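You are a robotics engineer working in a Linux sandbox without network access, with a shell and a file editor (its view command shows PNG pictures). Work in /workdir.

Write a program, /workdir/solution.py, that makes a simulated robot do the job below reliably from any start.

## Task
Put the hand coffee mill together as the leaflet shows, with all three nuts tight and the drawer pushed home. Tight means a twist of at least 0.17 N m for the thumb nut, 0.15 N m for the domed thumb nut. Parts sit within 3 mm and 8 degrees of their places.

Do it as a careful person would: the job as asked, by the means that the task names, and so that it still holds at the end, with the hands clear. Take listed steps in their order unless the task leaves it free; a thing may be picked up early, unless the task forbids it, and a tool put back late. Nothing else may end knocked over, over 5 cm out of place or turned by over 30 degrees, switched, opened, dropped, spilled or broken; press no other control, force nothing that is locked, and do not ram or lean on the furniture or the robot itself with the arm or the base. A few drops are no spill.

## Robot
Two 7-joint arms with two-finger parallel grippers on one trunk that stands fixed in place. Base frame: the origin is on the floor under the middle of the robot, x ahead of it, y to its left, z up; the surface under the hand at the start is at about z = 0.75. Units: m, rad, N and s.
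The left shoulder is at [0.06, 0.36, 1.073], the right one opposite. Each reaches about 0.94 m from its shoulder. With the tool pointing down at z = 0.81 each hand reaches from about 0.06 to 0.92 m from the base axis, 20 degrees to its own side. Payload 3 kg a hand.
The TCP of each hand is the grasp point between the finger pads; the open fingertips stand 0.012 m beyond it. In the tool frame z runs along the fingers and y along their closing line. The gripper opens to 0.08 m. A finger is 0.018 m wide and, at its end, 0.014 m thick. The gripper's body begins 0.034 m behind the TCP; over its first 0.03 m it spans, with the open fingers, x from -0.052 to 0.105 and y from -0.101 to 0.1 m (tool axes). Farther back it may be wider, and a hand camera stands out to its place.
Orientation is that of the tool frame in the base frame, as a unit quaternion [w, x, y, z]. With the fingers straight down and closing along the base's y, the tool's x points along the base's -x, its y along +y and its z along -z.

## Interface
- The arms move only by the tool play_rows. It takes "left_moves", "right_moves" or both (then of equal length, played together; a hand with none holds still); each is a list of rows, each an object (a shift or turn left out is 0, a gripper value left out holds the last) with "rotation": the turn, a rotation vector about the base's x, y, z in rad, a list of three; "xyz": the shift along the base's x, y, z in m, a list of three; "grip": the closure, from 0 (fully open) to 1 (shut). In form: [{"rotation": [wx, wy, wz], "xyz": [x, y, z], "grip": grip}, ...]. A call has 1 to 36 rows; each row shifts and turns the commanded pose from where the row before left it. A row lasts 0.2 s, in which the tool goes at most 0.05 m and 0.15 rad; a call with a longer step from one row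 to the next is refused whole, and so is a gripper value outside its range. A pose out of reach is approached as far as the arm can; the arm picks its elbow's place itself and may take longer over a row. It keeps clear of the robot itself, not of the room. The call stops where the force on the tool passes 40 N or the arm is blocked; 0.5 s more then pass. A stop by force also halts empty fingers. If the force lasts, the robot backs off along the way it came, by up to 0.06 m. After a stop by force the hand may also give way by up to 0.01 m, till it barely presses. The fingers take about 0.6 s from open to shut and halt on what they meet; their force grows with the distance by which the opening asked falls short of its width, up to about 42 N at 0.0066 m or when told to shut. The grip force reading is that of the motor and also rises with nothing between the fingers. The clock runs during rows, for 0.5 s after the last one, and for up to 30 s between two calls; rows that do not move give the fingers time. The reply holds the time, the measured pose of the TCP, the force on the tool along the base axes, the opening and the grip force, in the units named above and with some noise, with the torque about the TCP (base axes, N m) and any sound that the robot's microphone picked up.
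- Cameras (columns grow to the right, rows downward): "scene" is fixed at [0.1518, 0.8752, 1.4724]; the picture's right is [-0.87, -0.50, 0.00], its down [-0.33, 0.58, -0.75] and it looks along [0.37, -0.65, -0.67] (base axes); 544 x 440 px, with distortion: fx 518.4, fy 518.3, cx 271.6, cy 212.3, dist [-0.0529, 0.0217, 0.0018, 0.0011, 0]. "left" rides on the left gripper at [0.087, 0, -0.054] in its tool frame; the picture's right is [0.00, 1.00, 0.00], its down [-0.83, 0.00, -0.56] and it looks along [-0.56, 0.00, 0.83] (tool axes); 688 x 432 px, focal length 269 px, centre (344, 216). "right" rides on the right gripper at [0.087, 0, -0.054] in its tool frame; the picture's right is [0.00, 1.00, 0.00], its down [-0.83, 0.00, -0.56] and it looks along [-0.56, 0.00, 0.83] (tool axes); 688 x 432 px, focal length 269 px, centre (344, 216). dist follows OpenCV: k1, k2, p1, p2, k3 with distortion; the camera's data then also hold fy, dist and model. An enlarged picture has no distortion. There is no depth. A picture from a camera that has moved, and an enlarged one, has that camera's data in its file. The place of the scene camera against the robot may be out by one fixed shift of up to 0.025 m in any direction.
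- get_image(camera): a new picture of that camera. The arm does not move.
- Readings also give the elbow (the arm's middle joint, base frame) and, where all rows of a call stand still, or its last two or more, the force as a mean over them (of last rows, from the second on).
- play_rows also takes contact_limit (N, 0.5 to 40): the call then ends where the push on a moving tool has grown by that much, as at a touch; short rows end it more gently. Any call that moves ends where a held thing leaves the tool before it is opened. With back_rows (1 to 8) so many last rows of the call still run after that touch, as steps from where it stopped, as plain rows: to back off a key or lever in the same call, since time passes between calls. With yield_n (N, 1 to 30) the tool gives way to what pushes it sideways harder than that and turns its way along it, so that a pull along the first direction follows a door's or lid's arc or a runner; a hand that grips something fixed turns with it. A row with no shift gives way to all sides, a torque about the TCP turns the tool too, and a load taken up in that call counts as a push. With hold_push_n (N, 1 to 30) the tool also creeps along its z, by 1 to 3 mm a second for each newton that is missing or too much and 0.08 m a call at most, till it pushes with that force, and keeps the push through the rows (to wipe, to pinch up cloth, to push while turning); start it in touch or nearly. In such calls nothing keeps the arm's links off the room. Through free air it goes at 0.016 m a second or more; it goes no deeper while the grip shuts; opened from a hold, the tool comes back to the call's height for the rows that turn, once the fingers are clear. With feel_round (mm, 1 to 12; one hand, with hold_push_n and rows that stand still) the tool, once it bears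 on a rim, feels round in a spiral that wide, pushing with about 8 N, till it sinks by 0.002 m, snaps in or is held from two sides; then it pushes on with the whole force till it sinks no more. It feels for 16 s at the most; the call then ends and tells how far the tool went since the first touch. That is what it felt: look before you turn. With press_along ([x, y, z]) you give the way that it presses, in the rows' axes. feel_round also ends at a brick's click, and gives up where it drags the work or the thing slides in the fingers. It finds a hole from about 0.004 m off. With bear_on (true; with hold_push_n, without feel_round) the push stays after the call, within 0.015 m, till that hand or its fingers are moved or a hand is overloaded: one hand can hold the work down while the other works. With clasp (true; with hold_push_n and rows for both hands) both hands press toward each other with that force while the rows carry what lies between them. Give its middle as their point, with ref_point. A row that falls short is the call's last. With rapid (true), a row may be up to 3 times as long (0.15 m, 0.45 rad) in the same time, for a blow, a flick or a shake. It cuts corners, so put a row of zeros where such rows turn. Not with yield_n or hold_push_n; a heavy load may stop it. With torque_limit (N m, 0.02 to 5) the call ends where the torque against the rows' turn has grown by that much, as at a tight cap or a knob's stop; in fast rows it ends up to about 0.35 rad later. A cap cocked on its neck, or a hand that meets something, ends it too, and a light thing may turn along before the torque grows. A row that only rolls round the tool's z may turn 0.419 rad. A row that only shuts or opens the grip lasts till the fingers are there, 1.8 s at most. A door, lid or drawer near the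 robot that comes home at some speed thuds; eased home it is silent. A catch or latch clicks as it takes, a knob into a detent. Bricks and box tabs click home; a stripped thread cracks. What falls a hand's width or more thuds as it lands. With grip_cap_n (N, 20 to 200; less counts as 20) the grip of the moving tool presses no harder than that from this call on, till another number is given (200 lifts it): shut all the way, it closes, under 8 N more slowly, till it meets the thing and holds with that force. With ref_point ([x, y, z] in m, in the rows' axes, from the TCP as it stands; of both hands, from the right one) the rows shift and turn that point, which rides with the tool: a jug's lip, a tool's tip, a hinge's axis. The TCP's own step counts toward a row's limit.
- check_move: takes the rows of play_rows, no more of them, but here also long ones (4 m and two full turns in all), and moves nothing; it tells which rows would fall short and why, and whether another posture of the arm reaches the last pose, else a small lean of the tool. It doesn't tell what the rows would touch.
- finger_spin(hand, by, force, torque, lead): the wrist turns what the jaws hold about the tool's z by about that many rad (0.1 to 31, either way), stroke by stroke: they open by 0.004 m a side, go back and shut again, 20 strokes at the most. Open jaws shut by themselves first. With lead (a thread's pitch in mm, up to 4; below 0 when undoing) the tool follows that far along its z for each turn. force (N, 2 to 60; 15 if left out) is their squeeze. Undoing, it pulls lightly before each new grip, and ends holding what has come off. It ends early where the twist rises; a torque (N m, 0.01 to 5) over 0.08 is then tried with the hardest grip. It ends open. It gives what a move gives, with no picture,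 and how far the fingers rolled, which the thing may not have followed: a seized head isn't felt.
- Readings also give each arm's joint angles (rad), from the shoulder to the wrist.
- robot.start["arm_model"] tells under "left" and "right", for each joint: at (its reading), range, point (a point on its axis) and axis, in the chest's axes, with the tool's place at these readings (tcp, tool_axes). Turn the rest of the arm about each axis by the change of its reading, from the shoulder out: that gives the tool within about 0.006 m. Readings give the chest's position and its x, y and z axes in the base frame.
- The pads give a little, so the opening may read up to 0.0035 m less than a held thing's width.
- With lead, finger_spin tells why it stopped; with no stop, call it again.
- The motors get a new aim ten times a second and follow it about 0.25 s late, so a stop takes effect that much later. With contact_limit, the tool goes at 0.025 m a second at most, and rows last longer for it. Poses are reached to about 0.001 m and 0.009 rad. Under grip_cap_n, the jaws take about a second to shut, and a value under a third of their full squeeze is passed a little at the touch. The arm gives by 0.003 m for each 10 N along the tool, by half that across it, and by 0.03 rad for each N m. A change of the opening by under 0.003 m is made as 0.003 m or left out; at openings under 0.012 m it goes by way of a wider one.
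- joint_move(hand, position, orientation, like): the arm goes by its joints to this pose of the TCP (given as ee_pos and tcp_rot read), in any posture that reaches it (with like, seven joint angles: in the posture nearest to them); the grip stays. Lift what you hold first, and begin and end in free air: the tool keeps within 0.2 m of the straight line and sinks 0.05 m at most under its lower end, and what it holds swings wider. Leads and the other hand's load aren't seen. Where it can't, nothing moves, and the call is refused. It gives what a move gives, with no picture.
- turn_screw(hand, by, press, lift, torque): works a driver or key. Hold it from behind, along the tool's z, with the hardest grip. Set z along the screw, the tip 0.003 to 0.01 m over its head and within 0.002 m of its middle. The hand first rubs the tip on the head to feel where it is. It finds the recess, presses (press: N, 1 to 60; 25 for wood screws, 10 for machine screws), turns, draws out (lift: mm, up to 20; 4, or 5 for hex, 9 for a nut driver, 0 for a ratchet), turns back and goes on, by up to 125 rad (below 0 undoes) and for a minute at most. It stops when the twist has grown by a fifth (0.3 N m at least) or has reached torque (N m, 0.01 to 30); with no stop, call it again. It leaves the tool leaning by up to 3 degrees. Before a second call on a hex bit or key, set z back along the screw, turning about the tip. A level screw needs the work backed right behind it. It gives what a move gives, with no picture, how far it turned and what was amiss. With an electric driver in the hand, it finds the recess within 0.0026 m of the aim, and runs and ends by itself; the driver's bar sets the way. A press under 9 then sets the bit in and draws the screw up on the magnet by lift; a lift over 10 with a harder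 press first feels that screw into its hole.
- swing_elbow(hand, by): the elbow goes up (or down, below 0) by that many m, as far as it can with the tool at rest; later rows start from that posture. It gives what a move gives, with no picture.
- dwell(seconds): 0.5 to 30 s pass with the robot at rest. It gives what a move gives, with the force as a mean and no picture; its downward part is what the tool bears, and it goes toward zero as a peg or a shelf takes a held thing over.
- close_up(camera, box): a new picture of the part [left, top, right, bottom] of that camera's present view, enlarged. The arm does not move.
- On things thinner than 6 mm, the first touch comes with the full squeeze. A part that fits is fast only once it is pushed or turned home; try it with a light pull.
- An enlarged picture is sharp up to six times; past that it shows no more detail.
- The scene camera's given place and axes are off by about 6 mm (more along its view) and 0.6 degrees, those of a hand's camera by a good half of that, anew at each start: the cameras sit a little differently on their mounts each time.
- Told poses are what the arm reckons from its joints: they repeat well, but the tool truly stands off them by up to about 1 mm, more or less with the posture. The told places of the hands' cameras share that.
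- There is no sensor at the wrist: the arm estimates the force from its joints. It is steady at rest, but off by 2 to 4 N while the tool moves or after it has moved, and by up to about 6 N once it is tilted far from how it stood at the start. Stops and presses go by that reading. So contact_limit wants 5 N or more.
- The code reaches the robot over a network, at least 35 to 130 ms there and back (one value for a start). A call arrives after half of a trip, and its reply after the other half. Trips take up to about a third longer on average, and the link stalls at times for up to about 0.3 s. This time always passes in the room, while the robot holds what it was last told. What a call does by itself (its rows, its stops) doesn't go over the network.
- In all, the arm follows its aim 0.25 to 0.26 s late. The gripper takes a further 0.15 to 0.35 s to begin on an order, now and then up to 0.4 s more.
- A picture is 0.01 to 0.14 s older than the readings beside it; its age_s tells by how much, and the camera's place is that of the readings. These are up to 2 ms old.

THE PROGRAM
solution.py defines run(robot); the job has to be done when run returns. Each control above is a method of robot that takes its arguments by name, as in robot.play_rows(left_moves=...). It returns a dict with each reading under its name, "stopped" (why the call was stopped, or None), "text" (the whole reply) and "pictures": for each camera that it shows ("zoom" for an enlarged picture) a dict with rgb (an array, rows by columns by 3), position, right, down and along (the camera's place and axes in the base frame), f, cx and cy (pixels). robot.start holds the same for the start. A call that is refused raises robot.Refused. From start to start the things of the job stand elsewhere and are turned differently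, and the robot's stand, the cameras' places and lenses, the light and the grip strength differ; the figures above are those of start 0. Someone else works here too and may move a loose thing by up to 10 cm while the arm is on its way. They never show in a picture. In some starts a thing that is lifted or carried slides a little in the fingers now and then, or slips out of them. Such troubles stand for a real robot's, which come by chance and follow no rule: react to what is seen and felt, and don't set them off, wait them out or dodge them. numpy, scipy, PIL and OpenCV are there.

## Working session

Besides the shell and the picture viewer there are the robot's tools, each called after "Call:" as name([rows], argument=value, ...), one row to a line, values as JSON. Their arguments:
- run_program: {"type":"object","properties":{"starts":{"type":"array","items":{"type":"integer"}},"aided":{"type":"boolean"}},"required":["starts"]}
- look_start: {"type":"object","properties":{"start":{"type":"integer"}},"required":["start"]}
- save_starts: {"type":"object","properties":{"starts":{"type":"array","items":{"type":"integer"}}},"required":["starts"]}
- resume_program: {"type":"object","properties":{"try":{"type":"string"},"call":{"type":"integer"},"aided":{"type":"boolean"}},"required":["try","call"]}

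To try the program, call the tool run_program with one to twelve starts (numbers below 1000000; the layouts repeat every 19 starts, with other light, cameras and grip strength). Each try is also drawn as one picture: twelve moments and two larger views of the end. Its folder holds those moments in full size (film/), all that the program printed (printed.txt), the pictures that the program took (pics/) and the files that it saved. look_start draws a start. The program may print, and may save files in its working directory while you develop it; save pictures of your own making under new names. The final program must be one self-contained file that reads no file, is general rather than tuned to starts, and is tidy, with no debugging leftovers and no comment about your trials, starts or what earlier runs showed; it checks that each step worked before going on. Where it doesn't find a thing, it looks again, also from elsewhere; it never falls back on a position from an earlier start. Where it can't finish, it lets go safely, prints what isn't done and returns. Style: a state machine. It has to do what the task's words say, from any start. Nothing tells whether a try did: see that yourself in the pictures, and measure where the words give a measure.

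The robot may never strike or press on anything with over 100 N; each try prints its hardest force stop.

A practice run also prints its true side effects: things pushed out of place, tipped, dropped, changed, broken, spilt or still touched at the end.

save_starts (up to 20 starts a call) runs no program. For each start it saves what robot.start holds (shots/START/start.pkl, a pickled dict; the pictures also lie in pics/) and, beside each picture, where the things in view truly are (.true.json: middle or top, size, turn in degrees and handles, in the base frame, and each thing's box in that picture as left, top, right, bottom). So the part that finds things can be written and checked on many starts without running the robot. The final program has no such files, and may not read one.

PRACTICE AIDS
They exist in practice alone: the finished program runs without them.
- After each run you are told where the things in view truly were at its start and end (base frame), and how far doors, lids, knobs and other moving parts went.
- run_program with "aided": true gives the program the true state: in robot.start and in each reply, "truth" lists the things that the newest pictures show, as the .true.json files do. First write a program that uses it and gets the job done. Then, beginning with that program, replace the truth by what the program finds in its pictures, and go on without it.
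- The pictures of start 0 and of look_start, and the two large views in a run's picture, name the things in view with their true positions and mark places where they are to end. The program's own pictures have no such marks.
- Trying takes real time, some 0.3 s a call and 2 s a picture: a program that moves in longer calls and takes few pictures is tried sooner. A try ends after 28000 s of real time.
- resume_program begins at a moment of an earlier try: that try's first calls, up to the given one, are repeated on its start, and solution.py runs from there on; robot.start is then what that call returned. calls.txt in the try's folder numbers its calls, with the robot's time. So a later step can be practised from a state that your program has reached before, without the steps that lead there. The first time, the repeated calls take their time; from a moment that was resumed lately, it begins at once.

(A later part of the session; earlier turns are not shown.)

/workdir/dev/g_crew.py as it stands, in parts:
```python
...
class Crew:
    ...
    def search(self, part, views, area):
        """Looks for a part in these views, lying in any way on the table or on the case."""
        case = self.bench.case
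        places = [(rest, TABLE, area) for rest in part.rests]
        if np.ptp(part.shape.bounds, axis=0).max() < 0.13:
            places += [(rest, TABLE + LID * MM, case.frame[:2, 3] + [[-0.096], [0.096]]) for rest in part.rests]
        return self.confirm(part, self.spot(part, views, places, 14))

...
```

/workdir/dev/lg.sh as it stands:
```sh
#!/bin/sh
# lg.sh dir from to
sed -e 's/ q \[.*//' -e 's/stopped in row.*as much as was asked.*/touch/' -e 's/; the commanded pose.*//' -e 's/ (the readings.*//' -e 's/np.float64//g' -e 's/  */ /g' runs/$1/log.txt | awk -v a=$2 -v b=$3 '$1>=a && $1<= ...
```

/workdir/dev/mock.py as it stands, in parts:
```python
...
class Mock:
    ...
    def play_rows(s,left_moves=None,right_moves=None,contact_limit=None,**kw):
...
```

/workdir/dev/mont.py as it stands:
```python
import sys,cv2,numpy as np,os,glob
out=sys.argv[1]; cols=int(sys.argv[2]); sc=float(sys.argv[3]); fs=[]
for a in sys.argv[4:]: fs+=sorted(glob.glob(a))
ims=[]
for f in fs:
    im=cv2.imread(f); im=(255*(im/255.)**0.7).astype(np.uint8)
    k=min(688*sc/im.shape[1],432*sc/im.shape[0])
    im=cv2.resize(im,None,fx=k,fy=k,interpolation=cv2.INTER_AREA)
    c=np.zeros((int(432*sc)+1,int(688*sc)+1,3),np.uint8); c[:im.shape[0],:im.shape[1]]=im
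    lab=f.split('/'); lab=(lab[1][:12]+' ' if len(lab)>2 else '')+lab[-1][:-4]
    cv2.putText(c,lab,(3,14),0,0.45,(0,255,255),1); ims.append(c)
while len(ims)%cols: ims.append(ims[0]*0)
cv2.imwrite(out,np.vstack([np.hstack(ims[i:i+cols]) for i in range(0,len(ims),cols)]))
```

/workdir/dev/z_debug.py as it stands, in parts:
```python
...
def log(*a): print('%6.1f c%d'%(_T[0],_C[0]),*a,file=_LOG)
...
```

View /tmp/m.png

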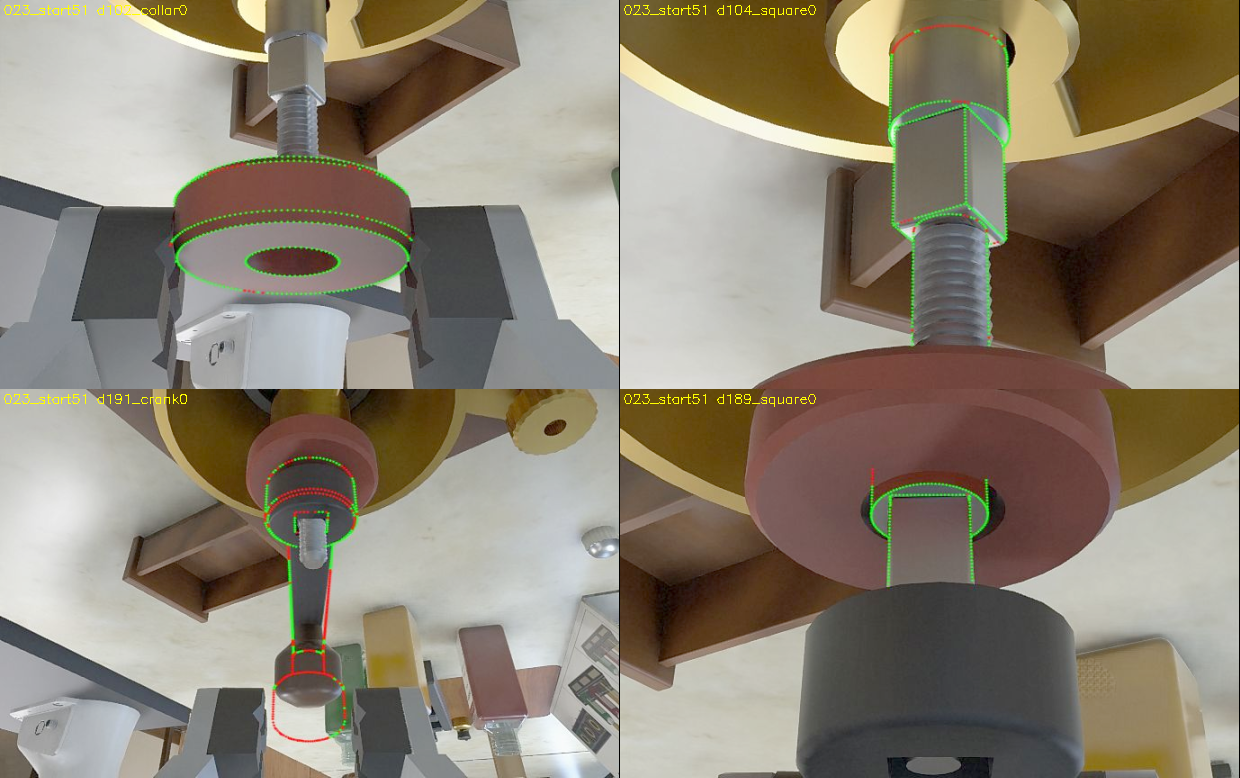

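```bash
cd /workdir && cat > dev/st.py <<'EOF'
import glob,re,sys,collections
R=collections.defaultdict(list)
for d in sorted(sum((glob.glob('runs/%s_*'%a) for a in sys.argv[1:]),[])):
    cur=None
    for l in open(d+'/log.txt'):
        m=re.match(r' *\S+ c\d+ ([A-Z_]{4,}) (.*)',l)
        if m:
            cur=None
            if m[1]=='SEAT': cur=[]; R[m[2].replace('first ','').replace('second ','')].append((d[-2:],cur))
        elif cur is not None and 'feel short' in l: cur.append(float(re.search(r'short (\S+)',l)[1]))
for k,v in R.items():
    n={'spindle':2,'ring burr':2,'hopper':3,'crank':2}.get(k,1)
    print(k,len(v),'seatings; retried:',' | '.join('%s:%s'%(s,' '.join('%.0f'%x for x in c)) for s,c in v if len(c)>n))
EOF
python3 dev/st.py 019 020 022 023; dev/lg.sh 023_start56 700 900 150 | grep -v sight_case | grep -A28 "SEAT crank" | tail -60; dev/lg.sh 023_start56 700 1000 170 | grep -A22 "SEAT domed" | head -30
```

```text
spindle 33 seatings; retried: 
ring burr 38 seatings; retried: 40:0 6 7 6 6 6 6 | 40:0 6 19 19 21 21 22 | 40:0 6 7 6 6 6 6 | 40:-1 6 6 7 6 19 4 | 40:1 6 6 7 6 6 6
hopper 18 seatings; retried: 40:-0 0 6 1
thumb nut 34 seatings; retried: 41:8 8 8 8 0 | 44:10 10 10 10 10 10 | 44:10 10 10 10 2 | 54:9 1 | 64:8 0
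collar 14 seatings; retried: 46:9 1 | 49:10 10 10 1 | 51:10 10 10 10 10 10 19 9 | 51:10 9 10 10 9 9 19 9 | 52:10 2 | 56:10 2 | 66:10 2
crank 14 seatings; retried: 48:-1 9 9 10 10 0 | 50:-0 9 10 11 6 | 51:9 9 7 | 54:-0 10 10 10 10 16 15 16 15
domed nut 10 seatings; retried: 45:7 8 7 2 | 48:8 2 | 56:7 2 | 66:7 2
drawer 15 seatings; retried: 
 827.4 c470 SEAT crank
 827.4 c471 fit d107 sight crank met 0.73 d [ 0.7 -0.8 0.9] [ 0.1 -0.8 -0.1] rel [0.2 0.3 175.4] y32.6 t1.0
 827.4 c473 square d109 [(0.8), (0.8), (0.57), (0.62)] [-0.2 -0.2 154.8] y33.4 t0.0
 831.5 c477 feel short 0.4 F [-1.9, 1.4, -1.3] side [-0.1 0.1 0.4]
 831.5 c478 fit d110 sight crank met 0.73 d [-0. 0.4 -0.2] [-0.1 -0.7 -0. ] rel [-0.1 -0.7 162.2] y33.4 t0.6
 831.5 c480 square d112 [(0.0), (0.0), (0.0), (0.0)] [0.0 0.0 154.7] y33.4 t0.0
 835.7 c484 feel short 1.2 F [0.6, 1.5, 2.5] side [-0.1 0.1 1.3]
 836.9 c485 grip 20.5
 838.9 c487 CHECK crank
 838.9 c489 fit d114 sight crank met 0.46 d [-0.5 -0.9 0.3] [ 2.1 -1.1 -0.3] rel [0.7 0.6 150.6] y33.1 t2.6
 838.9 c489 PLAN crank
 838.9 c489 move left domed nut at [713.9 394.5 748.8] y0.0 t0.0 h-2.4>1.0 lean -0.00>0.00 fit cpu 0.7
 838.9 c489 GRASP domed nut
 842.7 c491 fit d115 sight domed met 0.66 d [ 0.3 -0.4 0.9] [-0. 0. -0.] rel [-64.7 -168.9 0.4] y167.4 t0.0
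 845.3 c493 feel short 0.0 F [1.3, 0.2, 0.9] side [ 0.5 -0.2 0.1]
 848.9 c497 grip 24.3
 849.9 c499 fit d116 sight domed met 0.76 d [-1. -1.1 0.2] [-0.6 0.2 0. ] rel [-63.7 -168.5 20.6] y167.4 t0.7
 849.9 c499 CARRY domed nut
 856.8 c500 SEAT domed nut
 856.8 c501 fit d117 sight domed met 0.72 d [-0.5 -2. -0.3] [-0.7 -0.5 -0. ] rel [2.2 3.0 176.2] y-0.3 t0.9
 856.8 c503 square d119 [(0.61), (0.61), (0.61), (0.61)] [0.4 0.3 154.7] y55.4 t0.0
 861.2 c507 feel short 7.3 F [-2.2, 2.4, 1.7] side [0.9 0.1 7.3]
 862.2 c509 fit d120 sight domed met 0.73 d [-0. 0. 0.5] [-0.3 -0.1 0. ] rel [1.6 -0.4 176.5] y0.2 t0.5
 862.2 c511 square d122 [(0.6), (0.6), (0.6), (0.6)] [0.8 1.1 154.7] y100.4 t0.0
 866.3 c515 feel short 2.4 F [0.5, 1.9, 4.5] side [0.9 0.1 2.4]
 867.9 c516 grip 34.3
 869.7 c518 CHECK domed nut
 869.7 c520 fit d124 sight domed met 0.69 d [-0.3 -0.6 1.4] [0.5 0. 0. ] rel [0.4 1.7 167.8] y0.4 t0.3
 869.7 c520 SETBACK the domed nut does not sit in its place
 856.8 c500 SEAT domed nut
 856.8 c501 fit d117 sight domed met 0.72 d [-0.5 -2. -0.3] [-0.7 -0.5 -0. ] rel [2.2 3.0 176.2] y-0.3 t0.9
 856.8 c502 fit d118 sight_case case met 0.87 d [-0.1 -1.1 0. ] [-0. -0. 0.] [687.9 214.0 749.4] y-167.3 t0.0
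 856.8 c503 square d119 [(0.61), (0.61), (0.61), (0.61)] [0.4 0.3 154.7] y55.4 t0.0
 861.2 c507 feel short 7.3 F [-2.2, 2.4, 1.7] side [0.9 0.1 7.3]
 862.2 c509 fit d120 sight domed met 0.73 d [-0. 0. 0.5] [-0.3 -0.1 0. ] rel [1.6 -0.4 176.5] y0.2 t0.5
 862.2 c510 fit d121 sight_case case met 0.85 d [-0. -0.1 -0. ] [0. 0. 0.] [687.9 214.0 749.3] y-167.3 t0.0
 862.2 c511 square d122 [(0.6), (0.6), (0.6), (0.6)] [0.8 1.1 154.7] y100.4 t0.0
 866.3 c515 feel short 2.4 F [0.5, 1.9, 4.5] side [0.9 0.1 2.4]
 867.9 c516 grip 34.3
 869.7 c518 CHECK domed nut
 869.7 c519 fit d123 sight_case case met 0.90 d [-0.5 0. -0.6] [-0. 0. -0.] [687.3 214.0 748.7] y-167.3 t0.0
 869.7 c520 fit d124 sight domed met 0.69 d [-0.3 -0.6 1.4] [0.5 0. 0. ] rel [0.4 1.7 167.8] y0.4 t0.3
 869.7 c520 SETBACK the domed nut does not sit in its place
 869.7 c520 RECOVER domed nut
 869.7 c520 PLAN domed nut
 869.7 c520 move left domed nut at [687.4 212.3 916.5] y-166.9 t0.3 h-2.4>-2.4 lean 0.00>-0.00 fit cpu 0.3
 869.7 c520 GRASP domed nut
 876.5 c522 fit d125 sight domed met 0.68 d [ 1. 2.3 -0.6] [ 0.4 -0.6 -0. ] rel [-1.1 -0.3 167.2] y0.4 t1.0
 879.0 c524 feel short -0.2 F [0.9, 1.1, 0.5] side [-0.5 -0.5 -0.2]
 882.7 c528 grip 24.3
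 883.7 c530 fit d126 sight domed met 0.33 d [-1.2 -1.6 1.4] [ 0.4 -0.7 -0. ] rel [1.2 0.7 183.9] y0.4 t1.6
 883.7 c530 fit d127 sight domed met 0.52 d [-4.3 -3. 0.4] [ 3. -0.7 -0. ] rel [4.5 1.4 183.0] y0.4 t3.9
```

```bash
cd /workdir && cp solution.py /tmp/sol_023.py && cat > solution.py <<'EOF'
import numpy as np
def run(robot):
    p0=np.array(robot.start['left_ee_pos']); t=robot.start['t']
    def show(r): print('t %.1f'%(r['t']-t),((np.array(r['left_ee_pos'])-p0)*1e3).round(1),r['left_ft_force'],r['left_opening'],'|',r['stopped'],'|',[l for l in r['text'].split('\n') if not l.startswith(('left_','right_','chest','t:'))])
    r=robot.play_rows(left_moves=[{}]*2,hold_push_n=8,feel_round=3,press_along=[0,0,-1]); show(r)
    r=robot.dwell(seconds=0.5); show(r)
    robot.close_up(camera='left',box=[260,100,430,260])
EOF
grep -n "feel short" runs/023_start54/log.txt | sed -n 20,34p | cut -c1-90; grep -n "feel short" runs/020_start44/log.txt | awk '$5>8' | head -3 | cut -c1-90
```

```text
179: 513.6 c315    feel short -0.2 F [-0.5, 0.4, 1.8] side [ 0.3  0.3 -0.2]
201: 645.6 c372    feel short -0.1 F [-0.6, 0.5, 0.6] side [ 0.1 -0.1 -0.1]
209: 658.3 c383    feel short 1.6 F [-0.1, -1.6, 4.3] side [-0.  -0.   1.6]
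218: 671.7 c392    feel short 0.2 F [0.2, -0.7, 1.0] side [ 0.5 -0.3  0.2]
225: 689.8 c405    feel short 1.5 F [0.5, -0.4, 1.5] side [0.3 0.9 1.5]
232: 698.9 c412    feel short 0.5 F [-0.3, 0.0, -0.4] side [-0.2 -0.3  0.5]
243: 713.5 c430    feel short -0.3 F [0.4, 1.3, -0.9] side [-0.1  0.2 -0.3]
251: 720.4 c441    feel short 10.0 F [0.6, -0.7, 0.6] side [ 0.3  0.9 10. ]
256: 725.6 c449    feel short 9.7 F [0.5, 0.8, 0.5] side [ 0.1 -0.3  9.7]
261: 730.7 c457    feel short 10.2 F [-0.2, 0.8, 0.3] side [ 0.2 -0.2 10.2]
266: 735.8 c465    feel short 10.2 F [0.6, 0.6, -0.8] side [ 0.1 -0.4 10.2]
273: 743.0 c477    feel short 15.8 F [-2.7, 4.5, -1.9] side [ 0.7  6.3 14.4]
280: 749.2 c489    feel short 15.3 F [-2.5, 4.2, -0.5] side [ 1.1  4.4 14.6]
287: 755.5 c501    feel short 15.5 F [-2.5, 4.0, -0.7] side [-0.5  5.2 14.6]
294: 761.7 c513    feel short 15.4 F [-2.5, 4.0, -0.8] side [ 2.7  4.7 14.4]
22: 105.3 c50    feel short -0.4 F [0.4, -0.9, 0.8] side [ 0.6 -0.  -0.4]
28: 115.7 c62    feel short 1.5 F [-0.2, -1.6, -2.9] side [0.5 0.  1.5]
36: 125.8 c69    feel short -0.2 F [0.5, -1.6, 0.7] side [-0.1  0.3 -0.2]
```

Call:
resume_program(try="023_start51", call=388)

```text
start 51: the program ran to its end; ended at 606 s after 3 calls; force stops 0; side effects: mill collar is still touched; picture: runs/024_start51/film.png
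truly, at the start (base frame, m): mill case middle [0.662, 0.209, 0.802], turned -88.0 degrees; burr spindle middle [0.678, 0.533, 0.808], turned 12.0 degrees; ring burr middle [0.489, 0.223, 0.765], turned 159.0 degrees; hopper middle [0.594, 0.47, 0.777], turned 91.0 degrees; thrust collar middle [0.538, 0.296, 0.754], turned 52.0 degrees; crank middle [0.731, 0.03, 0.769], turned 79.0 degrees; grounds drawer middle [0.518, 0.02, 0.771], turned -78.0 degrees; thumb nut middle [0.544, 0.112, 0.759], turned 34.0 degrees; thumb nut middle [0.541, 0.349, 0.759], turned -90.0 degrees; domed thumb nut middle [0.822, -0.082, 0.76], turned 71.0 degrees; vanilla syrup middle [0.628, -0.165, 0.816], turned -84.0 degrees; mint syrup middle [0.558, -0.24, 0.816], turned -87.0 degrees; cherry syrup middle [0.718, -0.245, 0.816], turned -98.0 degrees
truly, at the end (base frame, m): mill case middle [0.666, 0.204, 0.802], turned -77.0 degrees; burr spindle middle [0.666, 0.203, 0.862], turned -20.0 degrees; ring burr middle [0.666, 0.203, 0.832], turned -77.0 degrees; hopper middle [0.666, 0.203, 0.864], turned 148.0 degrees; thrust collar middle [0.666, 0.203, 0.895], turned -29.0 degrees; crank middle [0.731, 0.03, 0.769], turned 79.0 degrees; grounds drawer middle [0.518, 0.02, 0.771], turned -78.0 degrees; thumb nut middle [0.736, 0.161, 0.85], turned -40.0 degrees; thumb nut middle [0.596, 0.247, 0.85], turned -105.0 degrees; domed thumb nut middle [0.822, -0.082, 0.76], turned 71.0 degrees; mill leaflet middle [0.917, 0.26, 0.883], turned -90.0 degrees; vanilla syrup middle [0.628, -0.165, 0.816], turned -84.0 degrees
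t 3.5 [-1.   0.4 -8.3] [-1.2, -1.6, 3.1] 0.0304 | stopped in row 2 (left hand): it sank and bears again, or is held from two sides; the commanded pose is now the measured one | ["left joints allow a turn about the tool's z of: [1.92, -4.538]", 'the left tool went since the first touch: [-0.0011, 0.0007, -0.0084]', 'stopped in row 2 (left hand): it sank and bears again, or is held from two sides; the commanded pose is now the measured one']
t 4.6 [-0.9  0.3 -8.3] [-0.8, -1.3, 2.0] 0.0304 | None | []
```

Call:
resume_program(try="023_start54", call=441)

```text
start 54: the program ran to its end; ended at 739 s after 3 calls; force stops 0; side effects: mill crank is still touched; picture: runs/025_start54/film.png
truly, at the start (base frame, m): mill case middle [0.653, 0.303, 0.802], turned 76.0 degrees; burr spindle middle [0.355, 0.458, 0.808], turned -89.0 degrees; ring burr middle [0.497, 0.45, 0.765], turned 160.0 degrees; hopper middle [0.698, 0.569, 0.777], turned 93.0 degrees; thrust collar middle [0.567, 0.679, 0.754], turned -122.0 degrees; crank middle [0.475, 0.343, 0.769], turned 109.0 degrees; grounds drawer middle [0.453, 0.094, 0.771], turned 115.0 degrees; thumb nut middle [0.466, 0.243, 0.759], turned 15.0 degrees; thumb nut middle [0.364, 0.329, 0.759], turned -167.0 degrees; domed thumb nut middle [0.573, 0.138, 0.76], turned 171.0 degrees; vanilla syrup middle [0.578, -0.115, 0.816], turned -84.0 degrees; mint syrup middle [0.508, -0.19, 0.816], turned -87.0 degrees; cherry syrup middle [0.668, -0.195, 0.816], turned -98.0 degrees
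truly, at the end (base frame, m): mill case middle [0.632, 0.306, 0.802], turned 0.0 degrees; burr spindle middle [0.633, 0.306, 0.862], turned -85.0 degrees; ring burr middle [0.632, 0.306, 0.832], turned -180.0 degrees; hopper middle [0.633, 0.306, 0.864], turned 46.0 degrees; thrust collar middle [0.633, 0.306, 0.895], turned -122.0 degrees; crank middle [0.597, 0.334, 0.92], turned 140.0 degrees; grounds drawer middle [0.453, 0.094, 0.771], turned 115.0 degrees; thumb nut middle [0.575, 0.247, 0.85], turned -12.0 degrees; thumb nut middle [0.69, 0.364, 0.85], turned 165.0 degrees; domed thumb nut middle [0.573, 0.138, 0.76], turned 171.0 degrees; mill leaflet middle [0.862, 0.325, 0.883], turned -92.0 degrees; syrup stand middle [0.563, -0.38, 0.767], turned -90.0 degrees
t 17.2 [ 0.1 -1.6 -4. ] [3.5, 7.8, 7.9] 0.011 | None | ["left joints allow a turn about the tool's z of: [5.76, -0.349]", 'the left tool went since the first touch: [0.0, -0.0015, -0.0027]']
t 18.3 [ 0.  -1.6 -4. ] [3.6, 7.9, 7.7] 0.011 | None | []
```

```bash
cd /workdir && dev/lg.sh 023_start54 700 800 150 | grep -v "sight_case" | head -52; ls runs/025*/pics
```

```text
 702.5 c416 grip 11.0
 703.6 c418 fit d099 sight crank met 0.75 d [ 0.6 -1.3 -0.2] [ 0.1 -0.7 0.3] [358.2 423.2 771.3] y18.4 t0.8
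 703.6 c418 CARRY crank
 707.4 c419 SEAT crank
 707.4 c420 fit d100 sight crank met 0.76 d [-0.8 0.2 -0.2] [-1.6 -0.3 -0.1] rel [-0.8 0.1 175.3] y94.7 t2.1
 707.4 c422 square d102 [(0.7), (0.64), (0.63), (0.7)] [0.7 -1.1 154.7] y93.1 t0.0
 709.0 c424 fit d103 sight crank met 0.75 d [ 0.2 -0.2 0.9] [-0.5 -0.1 0.1] rel [0.2 -1.4 174.9] y93.3 t0.4
 709.0 c426 square d105 [(0.71), (0.66), (0.56), (0.65)] [0.7 -1.2 154.7] y95.0 t0.0
 713.5 c430 feel short -0.3 F [0.4, 1.3, -0.9] side [-0.1 0.2 -0.3]
 713.5 c431 fit d106 sight crank met 0.77 d [ 0.1 0.2 -0.5] [ 0.1 0.3 -0.1] rel [0.8 -0.9 161.3] y95.3 t0.5
 713.5 c433 square d108 [(0.77), (0.76), (0.77), (0.76)] [0.9 0.1 154.7] y140.0 t0.0
 715.9 c435 fit d109 sight crank met 0.73 d [-0.5 0. 0.4] [ 0.7 0.7 -0. ] rel [1.1 -1.1 162.8] y139.8 t1.0
 715.9 c437 square d111 [(0.0), (0.0), (0.0), (0.0)] [0.0 0.0 154.7] y140.0 t0.0
 720.4 c441 feel short 10.0 F [0.6, -0.7, 0.6] side [ 0.3 0.9 10. ]
 721.2 c443 fit d112 sight crank met 0.71 d [ 0.2 -0.3 1.6] [-1.4 -2.8 -0.3] rel [0.2 -0.6 163.2] y139.5 t3.4
 721.2 c445 square d114 [(0.01), (0.02), (0.01), (0.02)] [0.0 0.0 154.7] y140.0 t0.0
 725.6 c449 feel short 9.7 F [0.5, 0.8, 0.5] side [ 0.1 -0.3 9.7]
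 726.4 c451 fit d115 sight crank met 0.76 d [0.3 0.3 1.2] [-0.2 -2. -0.2] rel [-0.2 0.3 162.7] y140.0 t2.1
 726.4 c453 square d117 [(0.82), (0.76), (0.78), (0.79)] [0.6 0.3 154.7] y140.0 t0.0
 730.7 c457 feel short 10.2 F [-0.2, 0.8, 0.3] side [ 0.2 -0.2 10.2]
 731.5 c459 fit d118 sight crank met 0.77 d [ 0.5 -0.5 0.8] [-0.8 -1.6 0.1] rel [1.9 -0.8 163.6] y140.5 t1.9
 731.5 c461 square d120 [(0.0), (0.0), (0.0), (0.0)] [0.0 0.0 154.7] y140.0 t0.0
 735.8 c465 feel short 10.2 F [0.6, 0.6, -0.8] side [ 0.1 -0.4 10.2]
 736.6 c467 fit d121 sight crank met 0.67 d [-0.4 0.8 0.7] [-0.9 -1. 0.3] rel [-1.1 0.8 162.9] y139.8 t1.4
 736.6 c469 square d123 [(0.58), (0.63), (0.68), (0.54)] [2.0 -0.4 154.7] y-178.2 t0.0
 739.1 c471 fit d124 sight crank met 0.73 d [ 0.1 -0.2 0.3] [ 0.6 -1.9 0.1] rel [1.4 -0.8 164.5] y162.1 t2.8
 739.1 c473 square d126 [(0.71), (0.7), (0.68), (0.63)] [1.4 0.2 154.7] y-179.7 t0.0
 743.0 c477 feel short 15.8 F [-2.7, 4.5, -1.9] side [ 0.7 6.3 14.4]
 743.9 c479 fit d127 sight crank met 0.75 d [ 0.6 -0.3 0.6] [-0.4 -1.4 0.1] rel [2.2 -1.2 165.0] y162.2 t4.0
 743.9 c481 square d129 [(0.74), (0.72), (0.23), (0.7)] [1.3 0.2 154.7] y179.5 t0.0
 745.4 c483 fit d130 sight crank met 0.76 d [ 0.2 -0. 0.3] [ 0. -0. 0.] rel [2.3 -1.1 165.2] y162.3 t4.2
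 745.4 c485 square d132 [(0.73), (0.72), (0.68), (0.68)] [1.3 0.2 154.7] y180.0 t0.0
 749.2 c489 feel short 15.3 F [-2.5, 4.2, -0.5] side [ 1.1 4.4 14.6]
 750.1 c491 fit d133 sight crank met 0.75 d [0.1 0.1 0.1] [-0.3 -0. 0. ] rel [2.3 -1.0 165.2] y162.3 t4.2
 750.1 c493 square d135 [(0.73), (0.7), (0.5), (0.69)] [1.3 0.2 154.7] y177.9 t0.0
 751.6 c495 fit d136 sight crank met 0.76 d [-0.1 -0. -0. ] [-0.3 0.1 -0. ] rel [2.3 -1.1 165.2] y162.3 t4.2
 751.6 c497 square d138 [(0.72), (0.71), (0.67), (0.68)] [1.3 0.2 154.7] y179.5 t0.0
 755.5 c501 feel short 15.5 F [-2.5, 4.0, -0.7] side [-0.5 5.2 14.6]
 756.4 c503 fit d139 sight crank met 0.77 d [ 0. -0.1 0. ] [ 0.3 -0.1 0. ] rel [2.3 -1.2 165.2] y162.3 t4.2
 756.4 c505 square d141 [(0.72), (0.71), (0.67), (0.66)] [1.3 0.2 154.7] y178.5 t0.0
 757.8 c507 fit d142 sight crank met 0.74 d [-0.1 0. -0.1] [ 0. 0. -0.] rel [2.2 -1.1 165.1] y162.4 t4.2
 757.8 c509 square d144 [(0.72), (0.72), (0.67), (0.68)] [1.3 0.2 154.7] y178.9 t0.0
 761.7 c513 feel short 15.4 F [-2.5, 4.0, -0.8] side [ 2.7 4.7 14.4]
 762.6 c514 SETBACK the crank will not go in
 762.6 c514 RECOVER crank
 765.2 c515 CARRY crank
 768.3 c517 REFUSED joint_move it found no way there; nothing moved
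 768.3 c517 SETBACK joint_move was refused: it found no way there; nothing moved
 768.3 c517 RECOVER crank
 768.3 c517 CARRY crank
 769.5 c519 REFUSED joint_move it found no way there; nothing moved
 769.5 c519 SETBACK joint_move was refused: it found no way there; nothing moved
486_zoom.json
486_zoom.png
```

```bash
cd /workdir && for s in 022_start48 023_start50; do echo $s; awk '/SEAT crank/{p=1} /CHECK crank|RECOVER/{p=0} p' runs/$s/log.txt | grep "square\|feel\|sight crank" | sed -e 's/np.float64//g; s/  */ /g; s/ F \[.*side/ side/' | cut -c1-130 | head -24; done
```

```text
022_start48
 753.5 c445 fit d117 sight crank met 0.74 d [-0.4 -0.1 1. ] [-0.6 0.7 0. ] rel [0.4 0.2 175.9] y-87.9 t0.7
 753.5 c447 square d119 [(0.69), (0.68), (0.51), (0.69)] [0.9 -0.1 154.7] y94.0 t0.0
 756.1 c449 feel short -0.6 side [ 0. 0.1 -0.6]
 756.1 c450 fit d120 sight crank met 0.74 d [-0.2 -0.3 0. ] [-0.1 -0.1 0.1] rel [0.8 -0.1 161.6] y-86.0 t0.2
 756.1 c452 square d122 [(0.78), (0.78), (0.78), (0.78)] [0.9 -0.2 154.7] y161.0 t0.0
 757.9 c454 fit d123 sight crank met 0.70 d [-0.6 0.5 0.2] [ 0.7 -0.2 0.2] rel [0.3 0.1 161.7] y-108.5 t0.6
 757.9 c456 square d125 [(0.0), (0.0), (0.0), (0.0)] [-0.0 -0.0 154.7] y161.0 t0.0
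 762.1 c460 feel short 8.7 side [-0.3 -0.5 8.7]
 762.9 c462 fit d126 sight crank met 0.66 d [ 0.5 -0. 2.1] [4. 1. 0.2] rel [0.1 -0.5 164.4] y-108.6 t3.6
 762.9 c464 square d128 [(0.51), (0.47), (0.45), (0.55)] [0.2 -0.9 154.7] y-132.0 t0.0
 764.8 c466 fit d129 sight crank met 0.67 d [0.6 0.2 0.4] [ 1.5 -1.3 -0.3] rel [1.0 -0.8 162.9] y-132.5 t2.3
 764.8 c468 square d131 [(0.75), (0.75), (0.74), (0.74)] [0.1 0.2 154.7] y-110.0 t0.0
 769.5 c472 feel short 8.7 side [ 0.8 -0.2 8.7]
 770.3 c474 fit d132 sight crank met 0.60 d [-0.2 -0.2 1.8] [2.4 1. 0.5] rel [-0.2 0.9 164.0] y-109.8 t2.8
 770.3 c476 square d134 [(0.78), (0.75), (0.7), (0.74)] [1.0 0.5 154.7] y-117.5 t0.0
 774.5 c480 feel short 9.9 side [ 0.3 -0.1 9.9]
 775.3 c482 fit d135 sight crank met 0.63 d [ 0.2 -0.1 0.6] [ 0.7 0.4 -0.2] rel [0.6 1.2 162.3] y-117.6 t0.9
 775.3 c484 square d137 [(0.11), (0.08), (0.11), (0.08)] [0.0 0.0 154.7] y-117.5 t0.0
 779.5 c488 feel short 9.5 side [ 0.7 -0. 9.5]
 780.3 c490 fit d138 sight crank met 0.61 d [-0.2 -0.3 0.4] [0.9 1.2 0. ] rel [-0.9 -0.9 162.5] y-118.1 t1.3
 780.3 c492 square d140 [(0.59), (0.78), (0.77), (0.61)] [0.7 0.0 154.7] y-84.0 t0.1
 782.5 c494 fit d141 sight crank met 0.58 d [ 0.1 -0. -0.2] [ 0.5 0.2 -0.5] rel [-0.2 -0.2 162.1] y-84.4 t0.8
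 782.5 c496 square d143 [(0.7), (0.7), (0.6), (0.65)] [1.1 0.7 154.7] y-79.9 t0.0
 787.0 c500 feel short 0.1 side [ 0.5 -0.5 0.1]
023_start50
 738.7 c460 fit d106 sight crank met 0.79 d [-0.3 1. 0.5] [-0.2 1.2 -0.4] rel [-0.6 1.1 175.5] y51.7 t1.1
 738.7 c462 square d108 [(0.43), (0.64), (0.41), (0.5)] [2.2 0.3 154.7] y73.3 t0.0
 740.2 c464 fit d109 sight crank met 0.80 d [-0.1 -0.3 0.2] [ 0.6 -1.2 0.1] rel [3.1 0.2 175.8] y73.0 t1.7
 740.2 c466 square d111 [(0.63), (0.65), (0.55), (0.81)] [1.0 0.0 154.7] y144.3 t0.0
 744.5 c470 feel short -0.2 side [-0.2 -0.4 -0.1]
 744.5 c471 fit d112 sight crank met 0.82 d [-0.2 0.1 -0.9] [-0. 1.7 -0.1] rel [0.9 -0.5 161.0] y54.0 t1.8
 744.5 c473 square d114 [(0.87), (0.87), (0.87), (0.87)] [1.2 0.3 154.7] y-170.7 t0.0
 746.6 c475 fit d115 sight crank met 0.74 d [0.3 0.1 1.1] [-0.3 -0.8 -0. ] rel [1.3 0.9 163.1] y9.4 t1.0
 746.6 c477 square d117 [(0.38), (0.32), (0.34), (0.43)] [2.1 0.4 154.7] y-103.7 t0.0
 751.1 c481 feel short 8.7 side [ 0. -0.3 8.7]
 751.8 c483 fit d118 sight crank met 0.78 d [-0.2 1.1 1.7] [ 1.7 1.5 -0.1] rel [0.8 1.1 163.8] y-13.6 t2.4
 751.8 c485 square d120 [(0.0), (0.0), (0.0), (0.0)] [0.0 0.0 154.7] y-103.7 t0.0
 755.6 c489 feel short 10.1 side [ 0.3 0.1 10.1]
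 756.3 c491 fit d121 sight crank met 0.78 d [-0.1 -0.5 1. ] [2.8 0.9 0. ] rel [0.3 -0.2 163.3] y-13.7 t2.9
 756.3 c493 square d123 [(0.1), (0.15), (0.09), (0.1)] [0.0 0.0 154.7] y-103.7 t0.0
 760.1 c497 feel short 10.6 side [ 0.3 -0.9 10.6]
 760.9 c499 fit d124 sight crank met 0.50 d [ 0.7 -1.2 -0.7] [1.1 1.6 0.3] rel [-0.1 -0.7 159.8] y-13.4 t1.9
 760.9 c501 square d126 [(0.63), (0.62), (0.63), (0.63)] [0.3 0.7 154.7] y-103.7 t0.0
 762.0 c503 fit d127 sight crank met 0.65 d [-0.6 1.1 3.2] [ 3.1 2.1 -0.2] rel [-0.0 0.7 165.4] y-14.1 t3.7
 762.0 c505 square d129 [(0.56), (0.56), (0.82), (0.84)] [-0.1 0.7 154.7] y-33.3 t0.1
 766.4 c509 feel short 5.8 side [ 0.9 -0.5 5.8]
 767.2 c511 fit d130 sight crank met 0.41 d [-0.1 2.3 -0.6] [0.3 0.3 0.1] rel [-0.7 1.6 160.5] y-33.1 t0.3
 767.2 c511 fit d131 sight crank met 0.41 d [-0.8 2.3 -0.9] [0.5 4.3 0.3] rel [-1.2 1.1 160.2] y-32.8 t4.3
 793.1 c533 fit d137 sight crank met 0.77 d [0.6 0.9 1.8] [1.8 0.3 0.4] rel [0.9 0.8 176.6] y-33.1 t1.8
```

```bash
cd /workdir && python3 dev/mont.py /tmp/m.png 3 0.6 runs/023_start54/d102_square0.jpg runs/023_start54/d108_square0.jpg runs/023_start54/d111_square0.jpg runs/023_start51/d171_square0.jpg runs/023_start51/d177_square0.jpg runs/023_start56/d119_square0.jpg
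```

```text
(no output)
```

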